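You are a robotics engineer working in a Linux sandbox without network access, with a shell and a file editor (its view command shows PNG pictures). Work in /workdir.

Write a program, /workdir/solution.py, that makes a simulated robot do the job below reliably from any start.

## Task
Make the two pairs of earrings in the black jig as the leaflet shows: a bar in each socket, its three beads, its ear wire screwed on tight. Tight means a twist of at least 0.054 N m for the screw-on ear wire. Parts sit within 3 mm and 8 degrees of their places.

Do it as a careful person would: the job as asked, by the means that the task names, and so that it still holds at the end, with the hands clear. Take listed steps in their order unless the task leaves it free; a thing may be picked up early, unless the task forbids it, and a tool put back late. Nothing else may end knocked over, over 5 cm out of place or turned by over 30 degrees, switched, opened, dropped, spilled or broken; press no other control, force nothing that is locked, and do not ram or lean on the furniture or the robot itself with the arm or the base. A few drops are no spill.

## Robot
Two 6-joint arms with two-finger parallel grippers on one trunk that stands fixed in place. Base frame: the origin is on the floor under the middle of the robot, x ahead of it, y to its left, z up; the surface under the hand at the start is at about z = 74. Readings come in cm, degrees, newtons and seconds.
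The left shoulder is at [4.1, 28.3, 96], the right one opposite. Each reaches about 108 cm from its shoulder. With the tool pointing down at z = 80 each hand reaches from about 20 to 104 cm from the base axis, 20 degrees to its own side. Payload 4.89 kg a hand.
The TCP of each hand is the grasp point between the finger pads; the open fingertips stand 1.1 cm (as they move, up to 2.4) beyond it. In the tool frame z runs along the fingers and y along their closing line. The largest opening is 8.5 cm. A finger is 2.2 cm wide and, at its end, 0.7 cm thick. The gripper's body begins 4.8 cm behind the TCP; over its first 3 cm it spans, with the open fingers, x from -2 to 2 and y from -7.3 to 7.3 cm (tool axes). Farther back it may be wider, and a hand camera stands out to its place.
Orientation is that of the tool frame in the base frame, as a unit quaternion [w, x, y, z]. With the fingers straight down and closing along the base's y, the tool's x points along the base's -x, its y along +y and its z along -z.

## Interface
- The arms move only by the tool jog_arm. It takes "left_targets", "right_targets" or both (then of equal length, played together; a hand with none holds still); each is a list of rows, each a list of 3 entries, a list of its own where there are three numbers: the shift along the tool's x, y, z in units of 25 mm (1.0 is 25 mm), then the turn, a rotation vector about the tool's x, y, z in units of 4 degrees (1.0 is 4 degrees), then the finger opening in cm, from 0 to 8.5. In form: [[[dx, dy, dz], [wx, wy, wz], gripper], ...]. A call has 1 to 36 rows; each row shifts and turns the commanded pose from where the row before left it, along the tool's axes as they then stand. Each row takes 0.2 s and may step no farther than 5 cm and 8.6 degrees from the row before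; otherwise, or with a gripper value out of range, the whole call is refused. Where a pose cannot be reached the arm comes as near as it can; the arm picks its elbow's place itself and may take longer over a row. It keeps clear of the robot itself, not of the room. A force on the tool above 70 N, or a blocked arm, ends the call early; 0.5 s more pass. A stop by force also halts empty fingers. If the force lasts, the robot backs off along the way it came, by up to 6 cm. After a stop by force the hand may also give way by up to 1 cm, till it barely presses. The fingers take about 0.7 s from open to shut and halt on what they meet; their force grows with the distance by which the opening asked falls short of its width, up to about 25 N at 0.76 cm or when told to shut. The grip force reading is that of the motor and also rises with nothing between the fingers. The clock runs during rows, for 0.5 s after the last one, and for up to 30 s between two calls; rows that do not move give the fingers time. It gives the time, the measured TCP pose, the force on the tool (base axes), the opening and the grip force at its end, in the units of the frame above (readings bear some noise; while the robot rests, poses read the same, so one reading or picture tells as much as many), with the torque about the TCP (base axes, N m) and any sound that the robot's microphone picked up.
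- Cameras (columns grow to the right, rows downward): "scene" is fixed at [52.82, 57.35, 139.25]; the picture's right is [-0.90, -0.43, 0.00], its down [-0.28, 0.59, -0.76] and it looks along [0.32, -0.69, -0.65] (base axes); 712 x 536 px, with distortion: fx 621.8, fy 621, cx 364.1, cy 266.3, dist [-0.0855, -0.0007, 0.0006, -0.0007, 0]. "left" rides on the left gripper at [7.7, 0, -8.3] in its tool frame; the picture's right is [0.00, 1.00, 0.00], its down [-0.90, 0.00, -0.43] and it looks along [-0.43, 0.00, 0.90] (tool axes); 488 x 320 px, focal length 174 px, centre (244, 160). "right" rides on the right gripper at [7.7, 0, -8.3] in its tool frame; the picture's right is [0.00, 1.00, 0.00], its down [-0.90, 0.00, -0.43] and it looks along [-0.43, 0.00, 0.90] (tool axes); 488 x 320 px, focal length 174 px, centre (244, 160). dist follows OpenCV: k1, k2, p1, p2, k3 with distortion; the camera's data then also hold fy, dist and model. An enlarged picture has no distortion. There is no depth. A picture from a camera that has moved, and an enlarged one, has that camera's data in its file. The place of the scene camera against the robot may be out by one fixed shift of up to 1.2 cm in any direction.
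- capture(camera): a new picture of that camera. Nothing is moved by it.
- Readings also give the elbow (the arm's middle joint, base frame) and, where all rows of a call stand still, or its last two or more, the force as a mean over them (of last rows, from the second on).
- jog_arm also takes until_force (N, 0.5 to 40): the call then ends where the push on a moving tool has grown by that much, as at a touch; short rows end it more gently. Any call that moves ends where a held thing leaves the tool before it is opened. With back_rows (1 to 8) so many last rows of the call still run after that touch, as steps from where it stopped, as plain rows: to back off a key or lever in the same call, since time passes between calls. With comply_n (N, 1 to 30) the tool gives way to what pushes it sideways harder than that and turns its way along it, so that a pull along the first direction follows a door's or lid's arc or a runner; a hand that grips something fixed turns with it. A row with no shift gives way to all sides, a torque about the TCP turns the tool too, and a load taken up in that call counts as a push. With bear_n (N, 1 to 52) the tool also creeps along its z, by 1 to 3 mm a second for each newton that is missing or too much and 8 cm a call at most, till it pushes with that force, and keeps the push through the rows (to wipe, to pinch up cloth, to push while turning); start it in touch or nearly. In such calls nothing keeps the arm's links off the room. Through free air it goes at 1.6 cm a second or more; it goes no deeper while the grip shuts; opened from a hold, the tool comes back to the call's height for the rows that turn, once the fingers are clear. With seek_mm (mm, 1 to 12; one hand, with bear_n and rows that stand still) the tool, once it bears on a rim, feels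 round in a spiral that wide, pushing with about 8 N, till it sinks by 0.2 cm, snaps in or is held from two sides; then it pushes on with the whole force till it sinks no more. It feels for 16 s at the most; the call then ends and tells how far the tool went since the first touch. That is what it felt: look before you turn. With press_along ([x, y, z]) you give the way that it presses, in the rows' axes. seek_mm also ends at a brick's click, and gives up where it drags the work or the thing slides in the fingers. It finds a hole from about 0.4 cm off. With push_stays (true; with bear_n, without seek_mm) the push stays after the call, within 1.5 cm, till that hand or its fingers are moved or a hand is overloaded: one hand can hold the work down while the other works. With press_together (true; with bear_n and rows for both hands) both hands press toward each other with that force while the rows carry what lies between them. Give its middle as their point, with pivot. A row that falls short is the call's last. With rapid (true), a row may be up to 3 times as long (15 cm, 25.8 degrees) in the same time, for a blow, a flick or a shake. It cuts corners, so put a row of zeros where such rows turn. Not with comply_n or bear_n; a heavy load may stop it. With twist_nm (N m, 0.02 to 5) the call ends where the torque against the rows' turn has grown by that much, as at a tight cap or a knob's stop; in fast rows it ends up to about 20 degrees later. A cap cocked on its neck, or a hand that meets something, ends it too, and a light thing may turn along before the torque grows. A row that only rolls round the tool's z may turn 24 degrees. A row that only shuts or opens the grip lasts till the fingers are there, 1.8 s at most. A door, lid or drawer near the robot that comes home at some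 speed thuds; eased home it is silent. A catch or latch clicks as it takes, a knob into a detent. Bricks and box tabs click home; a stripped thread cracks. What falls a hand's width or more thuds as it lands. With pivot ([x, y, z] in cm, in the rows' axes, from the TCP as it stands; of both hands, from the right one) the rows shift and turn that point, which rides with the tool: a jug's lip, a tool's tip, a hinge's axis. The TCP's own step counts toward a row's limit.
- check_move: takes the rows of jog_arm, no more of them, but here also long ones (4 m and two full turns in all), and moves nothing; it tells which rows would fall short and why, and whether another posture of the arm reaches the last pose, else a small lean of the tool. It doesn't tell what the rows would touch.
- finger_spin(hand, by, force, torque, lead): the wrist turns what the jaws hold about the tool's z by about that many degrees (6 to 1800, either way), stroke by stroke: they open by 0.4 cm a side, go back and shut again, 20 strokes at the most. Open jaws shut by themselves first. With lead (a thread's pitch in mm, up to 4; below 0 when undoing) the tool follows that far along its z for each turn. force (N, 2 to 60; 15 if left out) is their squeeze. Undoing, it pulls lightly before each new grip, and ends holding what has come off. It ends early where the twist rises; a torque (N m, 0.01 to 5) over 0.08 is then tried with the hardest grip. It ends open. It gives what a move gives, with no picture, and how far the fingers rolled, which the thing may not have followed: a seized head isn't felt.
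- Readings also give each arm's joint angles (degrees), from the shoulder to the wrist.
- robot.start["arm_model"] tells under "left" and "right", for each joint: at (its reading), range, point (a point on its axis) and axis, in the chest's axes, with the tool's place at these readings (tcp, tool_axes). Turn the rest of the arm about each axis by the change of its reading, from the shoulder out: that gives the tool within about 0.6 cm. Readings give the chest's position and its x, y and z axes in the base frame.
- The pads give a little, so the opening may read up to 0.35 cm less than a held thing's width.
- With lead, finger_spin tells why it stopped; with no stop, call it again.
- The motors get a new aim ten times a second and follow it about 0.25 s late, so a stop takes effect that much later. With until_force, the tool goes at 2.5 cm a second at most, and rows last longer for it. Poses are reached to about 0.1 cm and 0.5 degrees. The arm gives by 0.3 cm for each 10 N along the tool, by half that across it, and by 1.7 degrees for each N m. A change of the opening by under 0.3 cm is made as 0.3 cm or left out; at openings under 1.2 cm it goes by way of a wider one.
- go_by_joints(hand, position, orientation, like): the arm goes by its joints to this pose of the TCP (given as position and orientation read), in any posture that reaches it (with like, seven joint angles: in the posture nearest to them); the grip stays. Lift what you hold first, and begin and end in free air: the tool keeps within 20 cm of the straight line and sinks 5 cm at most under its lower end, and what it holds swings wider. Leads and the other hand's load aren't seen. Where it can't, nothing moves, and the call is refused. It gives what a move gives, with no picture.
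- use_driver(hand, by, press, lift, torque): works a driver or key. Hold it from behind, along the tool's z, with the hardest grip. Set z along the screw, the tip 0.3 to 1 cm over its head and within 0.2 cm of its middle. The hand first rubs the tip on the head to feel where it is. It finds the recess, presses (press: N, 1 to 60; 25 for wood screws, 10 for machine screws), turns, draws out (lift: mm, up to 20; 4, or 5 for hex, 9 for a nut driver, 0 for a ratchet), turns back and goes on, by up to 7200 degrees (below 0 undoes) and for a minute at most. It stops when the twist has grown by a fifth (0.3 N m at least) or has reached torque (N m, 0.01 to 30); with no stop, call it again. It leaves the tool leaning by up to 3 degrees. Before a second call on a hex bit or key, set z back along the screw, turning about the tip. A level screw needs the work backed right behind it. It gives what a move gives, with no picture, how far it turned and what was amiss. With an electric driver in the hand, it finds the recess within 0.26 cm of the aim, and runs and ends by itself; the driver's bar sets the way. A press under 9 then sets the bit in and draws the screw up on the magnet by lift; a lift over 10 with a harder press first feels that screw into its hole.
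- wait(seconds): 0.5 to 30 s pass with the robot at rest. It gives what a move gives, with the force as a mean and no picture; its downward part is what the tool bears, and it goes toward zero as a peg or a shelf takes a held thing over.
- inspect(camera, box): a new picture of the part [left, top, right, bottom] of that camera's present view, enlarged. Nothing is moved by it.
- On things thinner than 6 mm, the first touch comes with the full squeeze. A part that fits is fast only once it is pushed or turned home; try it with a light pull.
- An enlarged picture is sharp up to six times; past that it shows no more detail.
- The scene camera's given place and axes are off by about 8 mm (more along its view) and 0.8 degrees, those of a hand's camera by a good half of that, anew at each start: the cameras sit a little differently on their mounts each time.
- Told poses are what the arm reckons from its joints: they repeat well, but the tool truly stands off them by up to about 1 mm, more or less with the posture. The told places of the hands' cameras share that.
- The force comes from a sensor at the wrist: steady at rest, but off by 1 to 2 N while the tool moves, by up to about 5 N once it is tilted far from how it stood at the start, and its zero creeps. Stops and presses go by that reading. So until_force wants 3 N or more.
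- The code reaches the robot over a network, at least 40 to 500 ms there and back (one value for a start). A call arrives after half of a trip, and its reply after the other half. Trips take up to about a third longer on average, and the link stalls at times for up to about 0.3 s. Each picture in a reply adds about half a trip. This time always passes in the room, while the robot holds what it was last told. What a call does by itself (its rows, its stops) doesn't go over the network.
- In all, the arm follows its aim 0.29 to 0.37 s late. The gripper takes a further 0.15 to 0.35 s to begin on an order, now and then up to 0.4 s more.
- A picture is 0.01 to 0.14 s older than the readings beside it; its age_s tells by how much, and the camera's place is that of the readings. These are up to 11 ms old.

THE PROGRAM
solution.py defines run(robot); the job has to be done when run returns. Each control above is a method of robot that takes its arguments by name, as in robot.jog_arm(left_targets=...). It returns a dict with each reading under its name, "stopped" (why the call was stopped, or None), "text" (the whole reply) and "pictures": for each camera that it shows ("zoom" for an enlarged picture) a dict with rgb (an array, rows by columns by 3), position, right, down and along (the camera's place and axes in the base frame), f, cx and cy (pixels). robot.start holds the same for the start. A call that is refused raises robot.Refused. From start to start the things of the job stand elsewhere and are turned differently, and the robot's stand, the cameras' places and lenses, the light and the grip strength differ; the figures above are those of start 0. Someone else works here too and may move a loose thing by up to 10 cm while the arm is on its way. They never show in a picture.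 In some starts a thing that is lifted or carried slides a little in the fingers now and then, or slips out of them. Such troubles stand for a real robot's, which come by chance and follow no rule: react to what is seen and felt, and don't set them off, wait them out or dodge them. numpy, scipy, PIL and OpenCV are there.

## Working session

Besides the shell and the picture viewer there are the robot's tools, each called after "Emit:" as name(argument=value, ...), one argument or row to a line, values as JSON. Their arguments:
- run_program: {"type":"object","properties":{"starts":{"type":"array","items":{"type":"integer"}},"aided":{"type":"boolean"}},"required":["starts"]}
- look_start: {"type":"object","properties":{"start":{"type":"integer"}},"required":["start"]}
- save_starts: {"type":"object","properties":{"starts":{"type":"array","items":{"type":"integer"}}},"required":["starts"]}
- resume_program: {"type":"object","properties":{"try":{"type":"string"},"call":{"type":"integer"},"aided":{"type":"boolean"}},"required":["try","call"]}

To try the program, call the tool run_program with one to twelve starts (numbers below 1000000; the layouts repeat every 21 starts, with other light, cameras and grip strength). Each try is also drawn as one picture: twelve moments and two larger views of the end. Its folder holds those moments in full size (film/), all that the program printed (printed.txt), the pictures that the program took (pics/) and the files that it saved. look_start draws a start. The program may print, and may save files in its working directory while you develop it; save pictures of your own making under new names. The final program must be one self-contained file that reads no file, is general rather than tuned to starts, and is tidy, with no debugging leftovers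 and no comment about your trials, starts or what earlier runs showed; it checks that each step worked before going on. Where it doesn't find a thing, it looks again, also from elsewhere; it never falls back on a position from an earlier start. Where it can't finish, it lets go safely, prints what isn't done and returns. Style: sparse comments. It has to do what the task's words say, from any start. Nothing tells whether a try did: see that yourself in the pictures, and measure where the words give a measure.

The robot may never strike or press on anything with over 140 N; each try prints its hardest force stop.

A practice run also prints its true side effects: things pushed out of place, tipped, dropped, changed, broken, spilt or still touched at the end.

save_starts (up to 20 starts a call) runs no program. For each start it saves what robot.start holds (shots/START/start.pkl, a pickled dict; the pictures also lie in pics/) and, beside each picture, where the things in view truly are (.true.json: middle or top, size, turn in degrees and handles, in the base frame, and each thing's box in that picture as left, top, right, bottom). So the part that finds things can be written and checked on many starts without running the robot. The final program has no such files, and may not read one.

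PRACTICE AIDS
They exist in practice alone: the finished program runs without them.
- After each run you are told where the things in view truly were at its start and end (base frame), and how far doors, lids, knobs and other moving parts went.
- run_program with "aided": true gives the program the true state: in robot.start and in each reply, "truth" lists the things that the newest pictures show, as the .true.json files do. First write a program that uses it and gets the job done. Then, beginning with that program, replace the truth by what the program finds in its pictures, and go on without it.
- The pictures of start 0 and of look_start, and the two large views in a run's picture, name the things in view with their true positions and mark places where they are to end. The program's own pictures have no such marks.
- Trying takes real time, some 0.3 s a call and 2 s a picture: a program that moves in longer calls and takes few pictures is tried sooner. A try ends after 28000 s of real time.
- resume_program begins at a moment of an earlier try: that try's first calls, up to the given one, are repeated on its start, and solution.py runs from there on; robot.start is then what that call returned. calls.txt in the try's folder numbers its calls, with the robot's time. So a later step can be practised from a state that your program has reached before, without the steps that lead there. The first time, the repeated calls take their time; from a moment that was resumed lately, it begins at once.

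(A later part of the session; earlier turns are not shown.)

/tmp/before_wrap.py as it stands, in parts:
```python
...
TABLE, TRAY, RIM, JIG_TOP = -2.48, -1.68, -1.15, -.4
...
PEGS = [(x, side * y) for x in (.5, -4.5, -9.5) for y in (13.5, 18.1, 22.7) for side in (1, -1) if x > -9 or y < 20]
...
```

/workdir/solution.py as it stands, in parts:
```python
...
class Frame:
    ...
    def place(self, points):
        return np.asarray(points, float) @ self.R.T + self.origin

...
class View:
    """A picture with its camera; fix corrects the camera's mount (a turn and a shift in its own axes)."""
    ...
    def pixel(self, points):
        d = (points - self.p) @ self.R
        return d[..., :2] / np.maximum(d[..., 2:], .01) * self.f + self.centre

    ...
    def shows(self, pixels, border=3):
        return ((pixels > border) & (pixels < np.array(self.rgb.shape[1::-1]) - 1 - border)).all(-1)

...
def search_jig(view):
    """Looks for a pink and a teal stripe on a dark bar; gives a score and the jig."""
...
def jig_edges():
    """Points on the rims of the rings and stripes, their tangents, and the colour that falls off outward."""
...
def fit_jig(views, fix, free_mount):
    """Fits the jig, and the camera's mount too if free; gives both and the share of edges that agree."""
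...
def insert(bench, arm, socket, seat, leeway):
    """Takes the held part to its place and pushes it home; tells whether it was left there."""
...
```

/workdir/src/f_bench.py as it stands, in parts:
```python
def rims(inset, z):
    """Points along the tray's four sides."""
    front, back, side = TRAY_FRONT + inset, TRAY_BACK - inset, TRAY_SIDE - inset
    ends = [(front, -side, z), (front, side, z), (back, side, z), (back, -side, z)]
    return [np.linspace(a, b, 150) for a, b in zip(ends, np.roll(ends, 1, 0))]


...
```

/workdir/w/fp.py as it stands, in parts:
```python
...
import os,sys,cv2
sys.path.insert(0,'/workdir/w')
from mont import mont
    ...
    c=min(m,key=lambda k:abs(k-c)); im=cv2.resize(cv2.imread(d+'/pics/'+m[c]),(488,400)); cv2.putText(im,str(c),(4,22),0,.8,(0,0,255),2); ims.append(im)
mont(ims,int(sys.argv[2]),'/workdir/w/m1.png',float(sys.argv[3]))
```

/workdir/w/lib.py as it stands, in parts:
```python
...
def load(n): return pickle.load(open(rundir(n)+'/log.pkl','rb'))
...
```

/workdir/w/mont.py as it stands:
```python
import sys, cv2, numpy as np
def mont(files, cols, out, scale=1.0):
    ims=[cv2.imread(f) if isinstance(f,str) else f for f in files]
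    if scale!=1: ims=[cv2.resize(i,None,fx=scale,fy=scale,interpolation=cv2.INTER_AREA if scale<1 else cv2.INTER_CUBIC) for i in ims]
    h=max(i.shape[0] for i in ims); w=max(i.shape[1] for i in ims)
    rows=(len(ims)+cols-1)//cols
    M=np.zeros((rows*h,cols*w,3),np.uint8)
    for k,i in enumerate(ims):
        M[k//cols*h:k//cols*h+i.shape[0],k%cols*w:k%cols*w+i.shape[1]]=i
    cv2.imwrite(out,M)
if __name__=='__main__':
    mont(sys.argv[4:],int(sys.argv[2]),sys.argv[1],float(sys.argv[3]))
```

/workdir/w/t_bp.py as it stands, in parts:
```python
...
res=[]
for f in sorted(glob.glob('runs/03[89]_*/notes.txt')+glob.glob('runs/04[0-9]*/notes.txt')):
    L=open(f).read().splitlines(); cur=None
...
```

```bash
cd /workdir; cat src/c_jig.py | sed -n 1,87p; sed -n 1,129p src/e_fit.py; head -60 runs/043_start89/calls.txt | awk '{printf "%s:%s ", $1,substr($4,1,3)}'
```

```text
def search_jig(view):
    """Looks for a pink and a teal stripe on a dark bar; gives a score and the jig."""
    cell, z = .25, TABLE_HEIGHT + 2.1
    x, y = np.meshgrid(np.arange(35, 125, cell), np.arange(-60, 60, cell), indexing='ij')
    grid = np.stack([x, y, 0 * x + z], -1)
    pixels = view.pixel(grid)
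    seen = view.shows(pixels)
    image = sample(view.image, pixels)
    r, g, b = np.moveaxis(image / (image.max(-1, keepdims=True) + 25), -1, 0)
    pink, teal = (blur(np.clip(tint, 0, .25) * seen, .8)
                  for tint in (np.minimum(r - g, 2 * (b - g) + .15), np.minimum(g - r, 2 * (b - r))))
    light = blur(np.log(image.mean(-1) + 20), 1.5)

    def at(field, yaw, *spots):
        shifts = Frame(yaw=yaw).place([(*s, 0) for s in spots]) / cell
        return np.array([cv2.warpAffine(field, np.float32([[1, 0, -dy], [0, 1, -dx]]), field.shape[::-1])
                         for dx, dy, _ in shifts])

    best = (0, None)
    for yaw in range(-180, 180, 5):
        stripes = [at(f, yaw, *[(-2.05, s * t) for t in (1.4, 3.4, 5.4, 7.4)]).mean(0)
                   - at(f, yaw, (-4.2, s * 4.4), (0, s * 4.4), (-2.05, -s * 4.4)).max(0)
                   for f, s in ((pink, 1), (teal, -1))]
        dark = (at(light, yaw, (5.5, 6), (5.5, -6), (-6, 6), (-6, -6)).mean(0)
                - at(light, yaw, (1.7, 0), (1.7, 4.4), (1.7, -4.4), (1.7, 8), (1.7, -8)).mean(0))
        score = np.sqrt(np.maximum(stripes[0], 0) * np.maximum(stripes[1], 0)) * np.clip(dark * 2 + .2, 0, 1)
        i = np.unravel_index(score.argmax(), score.shape)
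        if score[i] > best[0]:
            best = (score[i], Frame(grid[i] + .36 * UP, yaw))
    return best


def jig_edges():
    """Points on the rims of the rings and stripes, their tangents, and the colour that falls off outward."""
    a = np.arange(0, 360, 10.)
    edges = [(1.054 * heading(a) + [0, y, 0], heading(a + 90), (1, 0, 0)) for y in SOCKETS]
    for y0, y1, colour in ((.8, 8, (1, 0, 0)), (-8, -.8, (0, 1, 0))):
        corners = np.array([[-2.49, y0, -.36], [-1.6, y0, -.36], [-1.6, y1, -.36], [-2.49, y1, -.36]])
        for a, b, count in zip(corners, np.roll(corners, -1, 0), (4, 16, 4, 16)):
            edges.append((np.linspace(a, b, count + 2)[1:-1], np.tile(unit(b - a), (count, 1)), colour))
    return (np.vstack([e[0] for e in edges]), np.vstack([e[1] for e in edges]),
            np.vstack([np.tile(e[2], (len(e[0]), 1)) for e in edges]).astype(np.float32))


def snap(profiles, offsets, reach):
    """The place and height of each profile's best peak near its middle."""
    k = np.clip(np.argmax(profiles * np.exp(-.5 * (offsets / reach) ** 2), 1), 1, len(offsets) - 2)
    a, b, c = (profiles[np.arange(len(k)), k + d] for d in (-1, 0, 1))
    return offsets[k] + np.clip(.5 * (a - c) / np.minimum(a - 2 * b + c, -1e-6), -1, 1) * (offsets[1] - offsets[0]), b


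def fit_jig(views, fix, free_mount):
    """Fits the jig, and the camera's mount too if free; gives both and the share of edges that agree."""
    points, tangents, colours = jig_edges()
    x = np.r_[np.zeros(4), fix]
    slack = np.r_[.1, .1, 1 if free_mount else 30, .01, np.full(6, 1 if free_mount else 1e3)]
    prior = x.copy()
    for stage, reach in enumerate((4, 4, 3, 2, 2)):
        now, found = Frame(x[:3], x[3]), []
        for view in views:
            u = view.correct(x[4:]).pixel(now.place(points))
            n = unit(view.pixel(now.place(points + .01 * tangents)) - u)[:, ::-1] * [-1, 1]
            m = np.flatnonzero(view.shows(u, 6))
            u, n = u[m], n[m]

            def fall(at):
                return ((sample(view.image, at - .5 * n) - sample(view.image, at + .5 * n)) * colours[m]).sum(-1)

            if stage == 0:
                steps = np.arange(-1.8, 1.8, .07) if free_mount else np.arange(-6, 6, .13)
                shifted = view.pixel(points[m] + np.array(list(product(steps, steps, [0])))[:, None])
                u = shifted[np.sqrt(np.maximum(fall(shifted), 0)).sum(1).argmax()]
            offsets = np.arange(-reach - .5, reach + .6, .5)
            d, height = snap(fall(u + offsets[:, None, None] * n).T, offsets, reach)
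            good = height > 2.5
            found.append((m[good], (u + d[:, None] * n)[good], n[good], len(m)))

        def misfit(x):
            placed = Frame(x[:3], x[3]).place(points)
            return np.concatenate([((view.correct(x[4:]).pixel(placed[m]) - u) * n).sum(1)
                                   for view, (m, u, n, _) in zip(views, found)] + [(x - prior) * slack])

        x = least_squares(misfit, x, loss='soft_l1', f_scale=.5).x
    agree = (abs(misfit(x)[:-10]) < 1).sum() / max(sum(f[3] for f in found), 50)
    return Frame(x[:3], x[3]), x[4:], agree


def edge_field(view, point, width):
    """Each pixel's edge direction as a doubled angle, evened out in strength and spread over width."""
    image = np.log(view.image + 25)
    gx, gy = (cv2.Sobel(image, -1, *axis, scale=1 / 8) for axis in ((1, 0), (0, 1)))
    xx, yy, xy = ((a * b).sum(-1) * view.clear for a, b in ((gx, gx), (gy, gy), (gx, gy)))
    field = np.dstack([xx - yy, 2 * xy]) / (.6 * blur(xx + yy, 2.5) + .4 * (xx + yy) + 1.5e-4)[..., None]
    field[[0, -1]] = field[:, [0, -1]] = 0
    return blur(field, max(width * view.scale(point), .6))


def edge_strength(field, pixels, normals):
    along = sample(field, pixels)
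    return along[..., 0] * (normals[:, 0] ** 2 - normals[:, 1] ** 2) + along[..., 1] * 2 * normals[:, 0] * normals[:, 1]


def scan(shape, view, field, centre, R, shifts):
    """The mean edge strength at the best of the shifted places, and that place."""
    _, pixels, normals, lengths = shape.seen(view, centre, R)
    places = centre + shifts @ view.across(centre)
    scores = edge_strength(field, pixels + (view.pixel(places) - view.pixel(centre))[:, None], normals) @ lengths
    return scores.max() / lengths.sum(), places[scores.argmax()]


def settle(shape, views, fields, centres, R, floor, stiffness):
    """Draws the shape onto the edges, with one turn for all views and a place for each."""
    centres, size = np.array(centres), 3 + 2 * len(views)
    for reach in (.1, .08, .06, .045, .035, .03):
        rows, pulls = [block_diag(stiffness, .3 * np.eye(size - 3))], [np.zeros(size)]
        for k, (view, field) in enumerate(zip(views, fields)):
            if floor is not None:
                centres[k] = view.on_level(view.pixel(centres[k]), floor + shape.height(R))
            points, pixels, normals, lengths = shape.seen(view, centres[k], R)
            offsets = np.linspace(-2, 2, 17) * reach
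            probes = pixels + view.scale(centres[k]) * offsets[:, None, None] * normals
            off, strength = snap(edge_strength(field, probes, normals).T, offsets, reach)
            weight = np.sqrt(lengths / (1 + (2 * off / reach) ** 2)) * strength.clip(0, 1)
            push = np.c_[normals, -(normals * (pixels - view.centre)).sum(1) / view.f] @ view.R.T
            row = np.zeros((len(points), size))
            row[:, :3] = np.cross(points - centres[k], push)
            row[:, 3 + 2 * k:5 + 2 * k] = push @ view.across(centres[k]).T
            rows.append(row * weight[:, None])
            pulls.append(off * weight)
        step = np.linalg.lstsq(np.vstack(rows), np.concatenate(pulls), rcond=None)[0]
        R = turn(np.degrees(step[:3])) @ R
        centres += [shift @ view.across(centre) for view, centre, shift in zip(views, centres, step[3:].reshape(-1, 2))]
    shares = []
    for view, field, centre in zip(views, fields, centres):
        _, pixels, normals, lengths = shape.seen(view, centre, R)
        in_sight = sample(view.clear, pixels) * view.shows(pixels, 0) * lengths
        shares.append(np.clip(edge_strength(field, pixels, normals) / .4, -1, 1) @ in_sight
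                      / max(in_sight.sum(), .6 * lengths.sum()))
    return np.mean(shares), centres, R


def disc(radius):
    steps = np.linspace(-radius, radius, 2 * int(radius / .09) + 3)
    return np.array([point for point in product(steps, steps) if norm(point) < 1.05 * radius])


def fit_shape(shape, views, near, radius, turns, slack, floor, stiffness):
    """Finds the shape within radius of near; gives a score, its centre and its turn.

    What the views leave open is taken from near and the floor, which may be out by the columns of slack."""
    coarse, fine = ([edge_field(view, near, width) for view in views] for width in (.05, .015))
    wide, narrow = disc(radius), disc(.17)

    def resting(R):
        return near if floor is None else np.r_[near[:2], floor + shape.height(R)]

    found = sorted(((*scan(shape, views[0], coarse[0], resting(R), R, wide), R) for R in turns), key=lambda f: -f[0])
    better = []
    for _, centre, R in found[:60]:
        if floor is not None:
            centre = views[0].on_level(views[0].pixel(centre), resting(R)[2])
        scores, centres = zip(*(scan(shape, view, field, centre, R, narrow) for view, field in zip(views, coarse)))
        better.append((np.mean(scores), centres, R))
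    fits = []
    for _, centres, R in sorted(better, key=lambda f: -f[0])[:8]:
        score, centres, R = settle(shape, views, fine, centres, R, floor, stiffness)
        rows = [view.across(centre) / .02 for view, centre in zip(views, centres)] + [np.linalg.inv(slack)]
        pulls = [row @ centre for row, centre in zip(rows, [*centres, resting(R)])]
        centre = np.linalg.lstsq(np.vstack(rows), np.concatenate(pulls), rcond=None)[0]
        discord = max(norm(view.across(own) @ (centre - own)) for view, own in zip(views, centres)) * (len(views) > 1)
        fits.append((score - 2 * max(discord - .08, 0), centre, R))
    return max(fits, key=lambda f: f[0])


def fit_part(kind, views, near, radius, slack, floor, expected, others, margin):
    """Fits a part with the expected tilt, unless one of the other turns suits the pictures better by the margin."""
    axis = expected[0][:, 2]
    found = fit_shape(kind.shape, views, near, radius, expected, slack, floor,
                      8 * np.eye(3) - 7.85 * np.outer(axis, axis))
    if others:
        other = fit_shape(kind.shape, views, near, radius, others, slack, floor, .15 * np.eye(3))
        if other[0] > found[0] + margin:
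            return other
    return found


def on_jig(point, margin=0):
    return (abs(point[..., :2]) - margin < JIG_HALF).all(-1)


def floor_at(point):
    x, y = point[..., 0], point[..., 1]
    return np.select([on_jig(point), (x > TRAY_FRONT) & (x < TRAY_BACK) & (abs(y) < TRAY_SIDE)], [JIG_TOP, TRAY], TABLE)


def spots(view, middle, half, least):
    """Where something small stands out from the floor near middle, the plainest first."""
    x, y = np.meshgrid(*(m + np.arange(-h - 2, h + 2, .1) for m, h in zip(middle, half)), indexing='ij')
    grid = np.stack([x, y, 0 * x], -1)
    grid[..., 2] = floor_at(grid) + .6
    pixels = view.pixel(grid)
    image = sample(view.image, pixels)
    grounds = [median_filter(image, size, mode='mirror') for size in ((41, 1, 1), (1, 41, 1))]
    odd = np.min([abs(image - ground).sum(-1) / (ground.sum(-1) + 60) for ground in grounds], 0)
    size = blur(np.clip(odd / .15, 0, 1) ** 2 * sample(view.clear, pixels) * view.shows(pixels), 3.5)
    peaks = (size == maximum_filter(size, 9)) & (size > least) & (abs(grid[..., :2] - middle[:2]) < half).all(-1)
    return grid[peaks][np.argsort(-size[peaks])]


def colour_at(view, point):
    """The colour of the bead at the point; None if there is no bead."""
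    mean = sample(view.image, view.pixel(point + disc(.45) @ view.across(point))).mean(0)
    hue, saturation, _ = cv2.cvtColor(mean[None, None], cv2.COLOR_RGB2HSV)[0, 0]
    return next((name for name in HUES if abs(wrap(hue - HUES[name])) < 30 and saturation > .24), None)
1:cap 2:jog 3:jog 4:ins 5:jog 6:ins 7:jog 8:ins 9:jog 10:ins 11:jog 12:ins 13:jog 14:ins 15:jog 16:ins 17:jog 18:ins 19:jog 20:jog 21:ins 22:jog 23:ins 24:jog 25:ins 26:jog 27:ins 28:jog 29:ins 30:jog 31:ins 32:jog 33:ins 34:jog 35:ins 36:jog 37:ins 38:jog 39:ins 40:jog 41:ins 42:jog 43:ins 44:jog 45:ins 46:jog 47:ins 48:jog 49:ins 50:jog 51:ins 52:jog 53:ins 54:jog 55:ins 56:jog 57:ins 58:jog 59:ins 60:jog 
```

```bash
cd /workdir; cat > w/t_89.py <<'E'
import os,sys,json,cv2,numpy as np
sys.path.insert(0,'/workdir')
from solution import *
d='/workdir/runs/043_start89'
fs=sorted([f for f in os.listdir(d+'/pics') if f.endswith('.png') and not f.startswith('000')],key=lambda f:int(f.split('_')[0]))
pc=[int(l.split()[0]) for l in open(d+'/calls.txt') if l.split()[3] in('inspect','capture')]
m=dict(zip(pc,fs))
def pic(c):
    p=json.load(open(d+'/pics/'+m[c][:-3]+'json')); p['rgb']=cv2.imread(d+'/pics/'+m[c])[...,::-1].copy(); return p
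jig0=search_jig(View(pic(1)))[1]
cal={}
for name,first,cs in (('left',4,[6,8,10,12,14,16,18]),('right',21,[23,25,27,29,31,33,35])):
    jig=jig0
    f,_,a=fit_jig([View(pic(first),jig)],np.zeros(6),False); jig=Frame(jig.place(f.origin),jig.yaw+f.yaw)
    f,fix,a=fit_jig([View(pic(c),jig) for c in cs],np.zeros(6),True); jig=Frame(jig.place(f.origin),jig.yaw+f.yaw)
    cal[name]=jig,fix; print(name,jig.origin.round(2),round(jig.yaw,2),fix.round(2),a)
if __name__=='__main__':
  for c in sorted(m):
    if c<36 or c>720: continue
    out=[]
    for name,(jig,fix) in cal.items():
        v=View(pic(c),jig,fix)
        pts=jig_edges()[0]; vis=v.shows(v.pixel(pts),6).mean()
        if vis<.3: continue
        try: f,_,a=fit_jig([v],fix,False)
        except Exception as e: continue
        if a>.55: out.append(f'{name} {f.origin.round(2)} {f.yaw:.1f} a{a:.2f} v{vis:.1f}')
    if out: print(c,out)
E
python3 w/t_89.py
```

```text
left [ 84.25 -10.15  76.47] 0.14 [ 0.32  0.19 -0.33  0.18  0.13  0.58] 0.9896694214876033
right [ 84.21 -10.17  76.52] -0.05 [-0.1  -0.34 -0.35 -0.12 -0.43 -0.14] 0.9904632152588556
37 ['left [ 0.65  0.48 -0.01] 0.1 a1.00 v0.6', 'right [-0.03  0.01  0.01] -0.1 a1.00 v0.8']
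59 ['left [ 0.55  0.46 -0.32] -0.2 a1.00 v0.9', 'right [ 0.   -0.04 -0.02] -0.0 a1.00 v0.9']
69 ['left [ 0.59  0.45 -0.13] 0.0 a1.00 v0.6', 'right [-0.01  0.01  0.01] -0.0 a1.00 v0.7']
71 ['left [ 0.67  0.5  -0.24] 0.1 a0.93 v0.5', 'right [-0.05  0.01 -0.01] 0.0 a0.93 v0.7']
73 ['left [ 0.61  0.49 -0.58] -0.2 a1.00 v0.9', 'right [-0.04 -0.   -0.02] -0.0 a1.00 v0.9']
112 ['right [-0.74 -0.23  0.44] 0.2 a0.87 v0.4']
113 ['right [-0.76 -0.23  0.46] 0.0 a0.79 v0.3']
118 ['right [-0.76 -0.25  0.42] 0.1 a0.95 v0.4']
130 ['right [-0.79 -0.21  0.35] 0.2 a0.90 v0.4']
131 ['left [ 0.01 -0.   -0.01] -0.1 a0.89 v0.3', 'right [-0.79 -0.22  0.32] 0.1 a0.89 v0.4']
136 ['left [ 0.02  0.   -0.01] -0.0 a0.99 v0.3', 'right [-0.78 -0.25  0.33] 0.2 a0.99 v0.4']
163 ['left [ 0.32  0.73 -0.4 ] -0.1 a0.89 v0.4', 'right [-0.01  0.01  0.  ] 0.0 a0.89 v0.4']
164 ['left [ 0.32  5.13 -0.39] -0.1 a0.61 v0.4', 'right [-0.01  0.   -0.  ] -0.0 a0.86 v0.4']
171 ['left [ 0.31  0.72 -0.41] -0.1 a0.91 v0.4', 'right [-0.01 -0.01 -0.  ] -0.0 a0.96 v0.4']
183 ['right [ 0.01 -0.02 -0.  ] 0.0 a0.90 v0.3']
184 ['right [ 0.01 -0.02  0.  ] -0.1 a0.80 v0.3']
189 ['right [ 0.01 -0.01  0.  ] 0.1 a0.97 v0.3']
203 ['left [ 0.01  0.01 -0.02] -0.1 a0.85 v0.4', 'right [-0.78  0.22  0.47] 0.1 a0.86 v0.4']
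209 ['left [ 0.02 -0.   -0.  ] -0.0 a0.80 v0.4', 'right [-0.78  0.18  0.47] 0.1 a0.78 v0.4']
224 ['left [ 0.11  0.8  -0.42] 0.0 a0.85 v0.4', 'right [-0.01 -0.   -0.01] 0.0 a0.85 v0.4']
232 ['left [ 0.13  0.83 -0.44] -0.0 a0.78 v0.4', 'right [ 0.    0.03 -0.03] 0.0 a0.79 v0.4']
247 ['left [ 0.13  0.81 -0.43] -0.0 a0.91 v0.4', 'right [ 0.03  0.01 -0.02] 0.0 a0.91 v0.4']
255 ['left [-0.52  0.69 -0.42] -0.1 a0.77 v0.4', 'right [ 0.    0.01 -0.  ] -0.0 a0.82 v0.3']
268 ['left [ 0.09  0.78 -0.41] -0.1 a0.93 v0.4', 'right [-0.   -0.02 -0.01] -0.0 a0.92 v0.4']
276 ['left [ 0.11  0.79 -0.44] -0.1 a0.89 v0.4', 'right [ 0.02 -0.01 -0.02] -0.1 a0.84 v0.4']
286 ['right [-0.73 -0.24  0.39] 0.1 a0.78 v0.4']
293 ['right [-0.75 -0.2   0.4 ] 0.1 a0.80 v0.3']
304 ['left [ 0.47  0.59 -0.39] -0.1 a0.75 v0.4', 'right [-0.03 -0.02  0.  ] 0.0 a0.74 v0.4']
310 ['left [ 0.48  0.61 -0.4 ] -0.1 a0.75 v0.3', 'right [ 0.02 -0.03 -0.  ] 0.1 a0.77 v0.4']
319 ['left [ 0.49  0.62 -0.4 ] -0.1 a0.79 v0.4', 'right [ 0.  0. -0.] 0.0 a0.78 v0.4']
326 ['left [ 0.48  0.65 -0.29] -0.0 a0.79 v0.3', 'right [-0.03 -0.    0.  ] 0.0 a0.82 v0.4']
335 ['left [ 0.49  0.6  -0.38] -0.1 a0.77 v0.3', 'right [ 0.01 -0.01  0.  ] 0.0 a0.77 v0.3']
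342 ['left [ 0.48  0.66 -0.28] -0.0 a0.79 v0.3', 'right [0.02 0.   0.  ] 0.1 a0.80 v0.3']
356 ['right [-0.76 -0.13  0.43] 0.1 a0.85 v0.4']
378 ['left [ 0.4   0.67 -0.39] -0.1 a0.74 v0.4', 'right [-0.02 -0.01 -0.  ] 0.0 a0.75 v0.4']
400 ['left [ 0.57  4.91 -0.38] -0.0 a0.78 v0.3', 'right [ 0.   -0.01 -0.  ] 0.0 a0.85 v0.4']
526 ['left [ 1.    0.36 -0.46] -0.7 a0.99 v1.0', 'right [ 0.4  -0.17 -0.01] -0.4 a0.99 v0.9']
528 ['left [ 1.07  0.28 -0.38] -0.5 a0.96 v0.6', 'right [ 0.43 -0.16 -0.  ] -0.4 a0.99 v0.5']
530 ['left [ 1.07 -4.1  -0.41] -0.7 a0.59 v0.6', 'right [ 0.44 -0.18 -0.03] -0.4 a0.76 v0.7']
532 ['left [-0.29  0.34 -0.39] -0.4 a0.80 v0.4', 'right [ 0.44 -0.12 -0.  ] -0.4 a0.78 v0.4']
534 ['left [-0.19  0.36 -0.55] -0.5 a0.69 v0.5', 'right [ 0.47 -0.14  0.01] -0.4 a0.72 v0.5']
536 ['left [ 1.04 -0.64 -0.28] -0.5 a0.86 v0.4', 'right [ 0.43 -0.16  0.02] -0.5 a0.88 v0.4']
538 ['left [ 1.12 -0.59 -0.33] -0.6 a0.84 v0.4', 'right [ 0.42 -0.14  0.  ] -0.4 a0.85 v0.5']
540 ['left [ 1.05  0.34 -0.56] -0.6 a0.86 v0.9', 'right [ 0.4  -0.17 -0.01] -0.4 a0.86 v0.9']
572 ['left [ 0.97  0.3  -0.31] -0.6 a0.87 v0.9', 'right [ 0.42 -0.19 -0.01] -0.4 a0.87 v0.9']
671 ['right [ 0.41 -0.14  0.03] -0.4 a0.78 v0.3']
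673 ['left [ 1.22 -0.61 -0.17] -0.4 a0.82 v0.5', 'right [ 0.42 -0.13  0.  ] -0.4 a0.80 v0.5']
674 ['left [ 1.22 -0.62 -0.17] -0.4 a0.82 v0.5', 'right [ 0.42 -0.14  0.  ] -0.4 a0.79 v0.5']
678 ['right [ 0.41 -0.13  0.01] -0.4 a0.79 v0.3']
680 ['left [ 1.24 -0.63 -0.17] -0.4 a0.79 v0.5', 'right [ 0.44 -0.14  0.  ] -0.4 a0.81 v0.5']
682 ['left [ 1.01  0.34 -0.38] -0.5 a0.78 v1.0', 'right [ 0.41 -0.17  0.  ] -0.4 a0.77 v1.0']
686 ['left [ 1.15  0.35 -0.11] -0.5 a0.84 v0.4', 'right [ 0.41 -0.15 -0.01] -0.4 a0.84 v0.5']
688 ['left [ 1.13  0.31 -0.23] -0.4 a0.82 v0.3', 'right [ 0.42 -0.14  0.  ] -0.5 a0.83 v0.4']
690 ['left [ 1.19  0.35 -0.12] -0.5 a0.86 v0.5', 'right [ 0.44 -0.17 -0.  ] -0.4 a0.88 v0.5']
692 ['left [-0.32  0.29 -0.27] -0.5 a0.80 v0.4', 'right [ 0.41 -0.13  0.03] -0.5 a0.81 v0.4']
694 ['left [-0.13  0.4  -0.62] -0.5 a0.71 v0.5', 'right [ 0.43 -0.1   0.01] -0.4 a0.72 v0.5']
698 ['left [ 0.4   0.81 -0.32] -0.2 a0.89 v0.4', 'right [ 0.45 -0.11  0.01] -0.5 a0.89 v0.5']
700 ['left [ 0.22  0.64 -0.29] -0.5 a0.85 v0.4', 'right [ 0.44 -0.14  0.01] -0.5 a0.86 v0.4']
702 ['left [ 0.34  0.71 -0.42] -0.4 a0.72 v0.5', 'right [ 0.47 -0.14 -0.01] -0.5 a0.74 v0.5']
706 ['right [ 0.42 -0.16  0.01] -0.5 a0.83 v0.3']
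710 ['right [ 0.42 -0.13  0.02] -0.5 a0.86 v0.3']
716 ['left [ 1.23  4.28 -0.3 ] -0.4 a0.68 v0.3', 'right [ 0.42 -0.17  0.01] -0.5 a0.84 v0.5']
718 ['left [ 1.31 -0.04 -0.21] -0.6 a0.88 v0.5', 'right [ 0.42 -0.16 -0.02] -0.4 a0.89 v0.5']
720 ['left [ 1.11  0.36 -0.2 ] -0.3 a0.86 v0.5', 'right [ 0.39 -0.14  0.01] -0.4 a0.86 v0.7']
```

```bash
cd /workdir; cat > w/t_89b.py <<'E'
import sys; sys.path.insert(0,'/workdir/w')
from t_89 import *
from mont import mont
ims=[]
for c,name in ((448,'left'),(448,'right'),(505,'left'),(505,'right'),(508,'left'),(526,'right')):
    jig,fix=cal[name]; v=View(pic(c),jig,fix); im=np.ascontiguousarray(v.rgb[...,::-1]).copy()
    P=np.vstack([jig_edges()[0],[(*p,TRAY) for p in PEGS],*rims(0,RIM),*rims(.6,TRAY)])
    for u in v.pixel(P):
        if abs(u).max()<3000: cv2.circle(im,tuple(int(round(t)) for t in u),1,(0,255,0),-1)
    cv2.putText(im,f'{c} {name}',(4,22),0,.8,(0,0,255),2); ims.append(im); print(c,name,v.p.round(1))
mont(ims,3,'/workdir/w/m1.png',1)
E
python3 w/t_89b.py
```

```text
left [ 84.25 -10.15  76.47] 0.14 [ 0.32  0.19 -0.33  0.18  0.13  0.58] 0.9896694214876033
right [ 84.21 -10.17  76.52] -0.05 [-0.1  -0.34 -0.35 -0.12 -0.43 -0.14] 0.9904632152588556
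448 left [-15.5   6.9   1.8]
448 right [-16.2   6.6   1.2]
505 left [-2.2 -0.4 21. ]
505 right [-2.1 -1.3 21.3]
508 left [-26.6  15.8  10.5]
526 right [-14.2  -0.1  22.8]
```

View /workdir/w/m1.png

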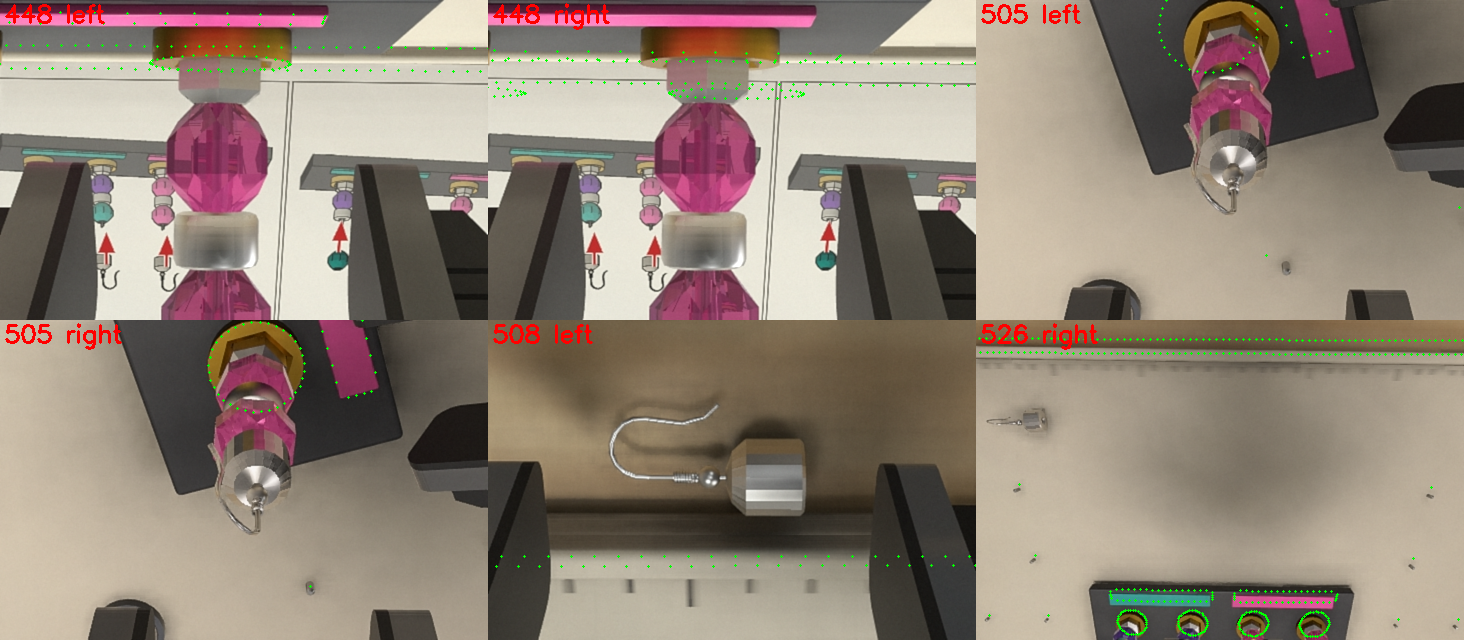

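```bash
cd /workdir; cat src/d_shapes.py | sed -n 60,133p; for f in runs/0{36,37,38,39,40,41,42}_start*/notes.txt; do grep -H -A6 -E "^plan wire.* None t " $f | grep -E "plan wire.* None|grip wire|TROUBLE|not there" | cut -c1-170 | sed 's/runs\///; s/\/notes.txt//' ; done | head -90
```

```text
    balls: np.ndarray
    lying: list
    propped: list
    width: float
    spins: range
    grips: range
    either_way: bool
    sure: float

    @property
    def standing(self):
        return attitudes([0], [0], self.spins)


HOOK = np.array([(x, 0, z) for x, z in [(0, 1.27), *((.475 - .475 * c, 2.04 + .475 * s) for c, s, _ in heading(
    np.arange(0, 181, 18))), (.89, 1.37), (.95, 1.11), (1.12, .88)]])
BEAD = Kind(
    Shape([[ring(r, s * z, 8, phase) for r, z, phase in ((.8, .235, 0), (.61, .52, 22.5), (.37, .79, 0))
            for s in (1, -1)]],
          [loop(.19, s * .79, 8, s * UP) for s in (1, -1)], crease=5),
    np.array([(0, 0, 0, .82)]), attitudes([25, 45, 57, 70, 90], range(0, 360, 8), [0, 22.5]),
    attitudes(range(6, 91, 12), range(0, 360, 12), [0, 15, 30]),
    width=1.5, spins=range(0, 45, 6), grips=range(22, 360, 45), either_way=True, sure=.55)
RONDELLE = Kind(
    Shape([[ring(.61, .38), ring(.61, -.38)]],
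          [loop(r, s * z, 16, s * UP) for r, z in ((.255, .39), (.165, .31)) for s in (1, -1)]),
    np.array([(0, 0, 0, .66)]), attitudes([25, 45, 90], range(0, 360, 15), [0]),
    attitudes(range(6, 91, 12), range(0, 360, 15), [0]),
    width=1.2, spins=range(1), grips=range(0, 360, 15), either_way=True, sure=.77)
WIRE = Kind(
    Shape([[ring(.6, -.45), ring(.6, .44), ring(.13, .745)]], [(HOOK, np.zeros(3), side * .03) for side in (1, -1)]),
    np.vstack([(0, 0, 0, .72), np.c_[HOOK, np.full(len(HOOK), .08)], (0, 0, 1.65, .08), (.92, 0, 1.7, .08)]),
    [R for tilts, spins in (([66, 78, 90, 100], [80, -80]), ([90], [55, -55, *range(120, 241, 30)]),
                            ([72], [0, 28, -28]))
     for R in attitudes(tilts, range(0, 360, 6), spins)],
    attitudes(range(15, 136, 12), range(0, 360, 8), range(0, 360, 40)),
    width=1.2, spins=range(0, 360, 10), grips=range(0, 360, 180), either_way=False, sure=.63)
BAR = Kind(
    Shape([[ring(.55, -.55, 6), ring(.7, -.42, 6), ring(.7, .38, 6), ring(.45, .55, 6)],
           [ring(.105, .55), ring(.105, 5.05)]]),
    np.vstack([(0, 0, 0, .85), chain((0, 0, 1), (0, 0, 5), .12, .3)]),
    attitudes([90, 97], range(0, 360, 4), [0, 30]) + attitudes([12, 24], range(0, 360, 15), [0, 20, 40]),
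    attitudes(range(32, 125, 7), range(0, 360, 4), [0, 30]),
    width=.2, spins=range(0, 60, 10), grips=range(0, 360, 15), either_way=False, sure=.62)
# How far a part may be from where it is thought to be, along x, y and z.
ON_FLOOR, PROPPED = np.diag([9, 9, .06]), np.diag([9, 9, .3])
IN_PLACE, LIFTED, IN_FINGERS = np.diag([.12, .12, .06]), np.diag([.02, .02, .5]), np.diag([.045, .1, .13])
SOCKET = Shape([], [loop(1.055, 0, 36), loop(.75, 0, 6)])
KINDS = dict(bar=BAR, bead=BEAD, pink=BEAD, purple=BEAD, teal=BEAD, rondelle=RONDELLE, wire=WIRE)


@dataclass(eq=False)
class Part:
    """A part in the jig's frame or, while held, in the tool's. Till it is seen from close, its turn is a guess."""
    name: str
    centre: np.ndarray
    R: np.ndarray
    seen: bool = False

    @property
    def kind(self):
        return KINDS[self.name]

    def balls(self):
        return np.c_[self.kind.balls[:, :3] @ self.R.T + self.centre, self.kind.balls[:, 3]]

    def points(self):
        return self.kind.shape.points @ self.R.T + self.centre

    def into(self, pose):
        return Part(self.name, pose.R.T @ (self.centre - pose.p), pose.R.T @ self.R)

    def out_of(self, pose):
        return Part(self.name, pose.R @ self.centre + pose.p, pose.R @ self.R)
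```

```bash
cd /workdir; ls runs | awk -F_ '{print $1}' | uniq -c | tail -14 | tr '\n' ' '; ls runs/042_start76; grep -h "plan wire" runs/04[12]_start*/notes.txt runs/039_start*/notes.txt runs/04[12]_start*/printed.txt| head -20; cat w/lib.py | head -50
```

```text
      1 030       1 031      12 032      12 033      12 034       1 035       1 036       6 037      12 038      12 039      12 040      12 041      12 042      12 043 calls.txt
film
film.png
log.pkl
notes.txt
pics
printed.txt
solution.py
438 plan wire 0 left [ 1.79 27.91 -1.9 ] lies 88 tilt 0 [1.12 0.   1.98] 2.297046013245848 3.5 None t 758.8
453 plan wire 0 left [-6.15 12.54 -1.14] lies 88 tilt -36 [-0.8   0.    2.06] 2.5 4.2 (-16, 52) t 911.7
538 plan wire 1 left [-9.06 -0.2  -1.09] lies 85 tilt -36 [-0.8   0.    2.06] 2.5 4.4 (-16, 49) t 1128.6
619 plan wire 2 right [ -7.22 -11.13  -1.1 ] lies 90 tilt -36 [-0.8  -0.    2.06] 2.5 4.4 (18, 54) t 1360.9
704 plan wire 3 right [ -8.69 -19.65  -1.12] lies 90 tilt -36 [-0.8   0.    2.06] 2.5 4.2 (14, 54) t 1583.3
395 plan wire 0 left [-0.43 23.33 -1.1 ] lies 90 tilt -36 [-0.8   0.    2.06] 2.5 5.4 (-22, 54) t 548.9
471 plan wire 1 right [-14.36  -7.33  -1.15] lies 89 tilt -36 [-0.8   0.    2.18] 2.1 4.6 (17, 53) t 823.9
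546 plan wire 2 right [  0.45 -18.09  -1.2 ] lies 0 tilt 0 [0.   0.   2.06] 2.5 1.7 (15, 0) t 1009.8
621 plan wire 3 right [-12.33 -19.01  -1.11] lies 90 tilt -36 [-0.8   0.    2.06] 2.5 4.0 (16, 54) t 1190.5
422 plan wire 0 left [-15.61  17.52  -1.11] lies 89 tilt 0 [ 0.47 -1.    1.83] 4.0244643833179605 3.1 None t 687.3
433 plan wire 0 left [-11.68   4.12  -1.11] lies 90 tilt -36 [-0.8   0.    2.06] 2.5 4.4 (-10, 54) t 740.9
510 plan wire 1 left [-8.76 -4.29 -1.26] lies 0 tilt 0 [0.   0.   2.06] 2.5 1.2 (-15, 0) t 916.1
592 plan wire 2 right [-14.58 -18.13  -1.13] lies 89 tilt -36 [-0.8   0.    2.06] 2.5 3.9 (16, 53) t 1101.1
681 plan wire 2 left [-12.11   0.12  -1.09] lies 87 tilt -36 [-0.8  -0.    2.06] 2.5 4.4 (-18, 51) t 1196.1
802 plan wire 3 right [-9.96 -9.42 -1.13] lies 87 tilt -36 [-0.8   0.    2.06] 2.5 4.3 (22, 51) t 1552.4
397 plan wire 0 left [-12.19  22.97  -1.09] lies 88 tilt -36 [-0.8   0.    2.06] 2.5 4.3 (-17, 52) t 776.4
518 plan wire 1 right [-16.31   3.8   -1.11] lies 90 tilt 0 [ 0.92 -1.03  1.87] 3.8576500067501915 3.5 None t 1083.4
536 plan wire 1 right [-9.48  0.04 -1.08] lies 89 tilt -36 [-0.8   0.    2.06] 2.5 4.5 (15, 53) t 1120.6
613 plan wire 2 right [-16.16 -25.1   -1.09] lies 89 tilt 0 [2.7  0.46 1.95] 1.55 5.9 None t 1334.1
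631 plan wire 2 right [-9.18 -1.78 -1.05] lies 88 tilt -36 [-0.8   0.    2.06] 2.5 4.5 (16, 52) t 1378.3
import pickle,sys,time,glob,json,os
sys.path.insert(0,'/workdir/w')
from mont import mont
for _f in sorted(glob.glob('/workdir/src/*.py')): exec(compile(open(_f).read(),_f,'exec'))
SILVER=('bar','rondelle','wire')
def note(*a,**k): pass
np.set_printoptions(precision=2,suppress=True,linewidth=200)
def rundir(n): return glob.glob(f'/workdir/runs/{n:03d}_*' if isinstance(n,int) else f'/workdir/runs/{n[0]:03d}_start{n[1]}')[0]
def dec(reply):
    d=dict(reply); d['pictures']={k:dict(p,rgb=cv2.imdecode(p['rgb'],1)) for k,p in reply['pictures'].items()}; return d
def load(n): return pickle.load(open(rundir(n)+'/log.pkl','rb'))
def tagged(n):
    "(tag args, tag kw, View, last pose reply) for each picture"
    cal={};tag=None;last=None;out=[]
    for name,kw,r in load(n):
        if name=='tag':
            tag=(r,kw)
            if 'origin' in kw: cal[r[1]]=(Frame(kw['origin'],kw['yaw']),kw['fix'])
        elif name in('inspect',):
            if kw['camera'] in cal:
                v=View(dec(r)['pictures']['zoom'],*cal[kw['camera']]); v.frame=cal[kw['camera']][0]; v.truth=r.get('truth'); v.cam=kw['camera']; v.reply=last
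                out.append((tag[0],tag[1],v))
        else: last=r
    return out
def bgr(v): return np.ascontiguousarray(v.rgb[...,::-1])
def groups(runs):
    "close looks grouped per spot"
    out=[]
    for n in runs:
        key=None
        for t,k,v in tagged(n):
            if t[0]!='close': continue
            if 'spot' not in k:
                nm=k['thing']['name']; k['spot']=(v.frame.local(k['thing']['centre']),1,'silver' if 'rond' in nm else nm.split()[1])
            kk=tuple(k['spot'][0])
            if kk!=key: out.append(dict(run=n,spot=k['spot'],thing=k['thing'],views=[])); key=kk
            out[-1]['views'].append(v)
    return out
def draw(shape,v,c,R,size=2.4,out=280,text=''):
    u0=v.pixel(c+R@(shape.points.max(0)+shape.points.min(0))/2); k=out/(size*v.scale(c))
    M=np.array([[k,0,out/2-k*u0[0]],[0,k,out/2-k*u0[1]]]); im=cv2.warpAffine(bgr(v),M,(out,out),flags=cv2.INTER_CUBIC)
    for u in shape.seen(v,c,R)[1]: cv2.circle(im,tuple(np.round((M@np.r_[u,1])*16).astype(int).tolist()),14,(0,255,0),-1,cv2.LINE_AA,4)
    cv2.putText(im,text,(2,14),0,.5,(0,0,255),1); return im
class Stub:
    def __init__(s,start): s.start=start
_starts={}
def bench_of(n,st):
    if n not in _starts:
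        _starts[n]=pickle.load(open(f'/workdir/shots/{n[1]%21}/start.pkl','rb'))
        f=rundir(n)+'/start.pkl'
```

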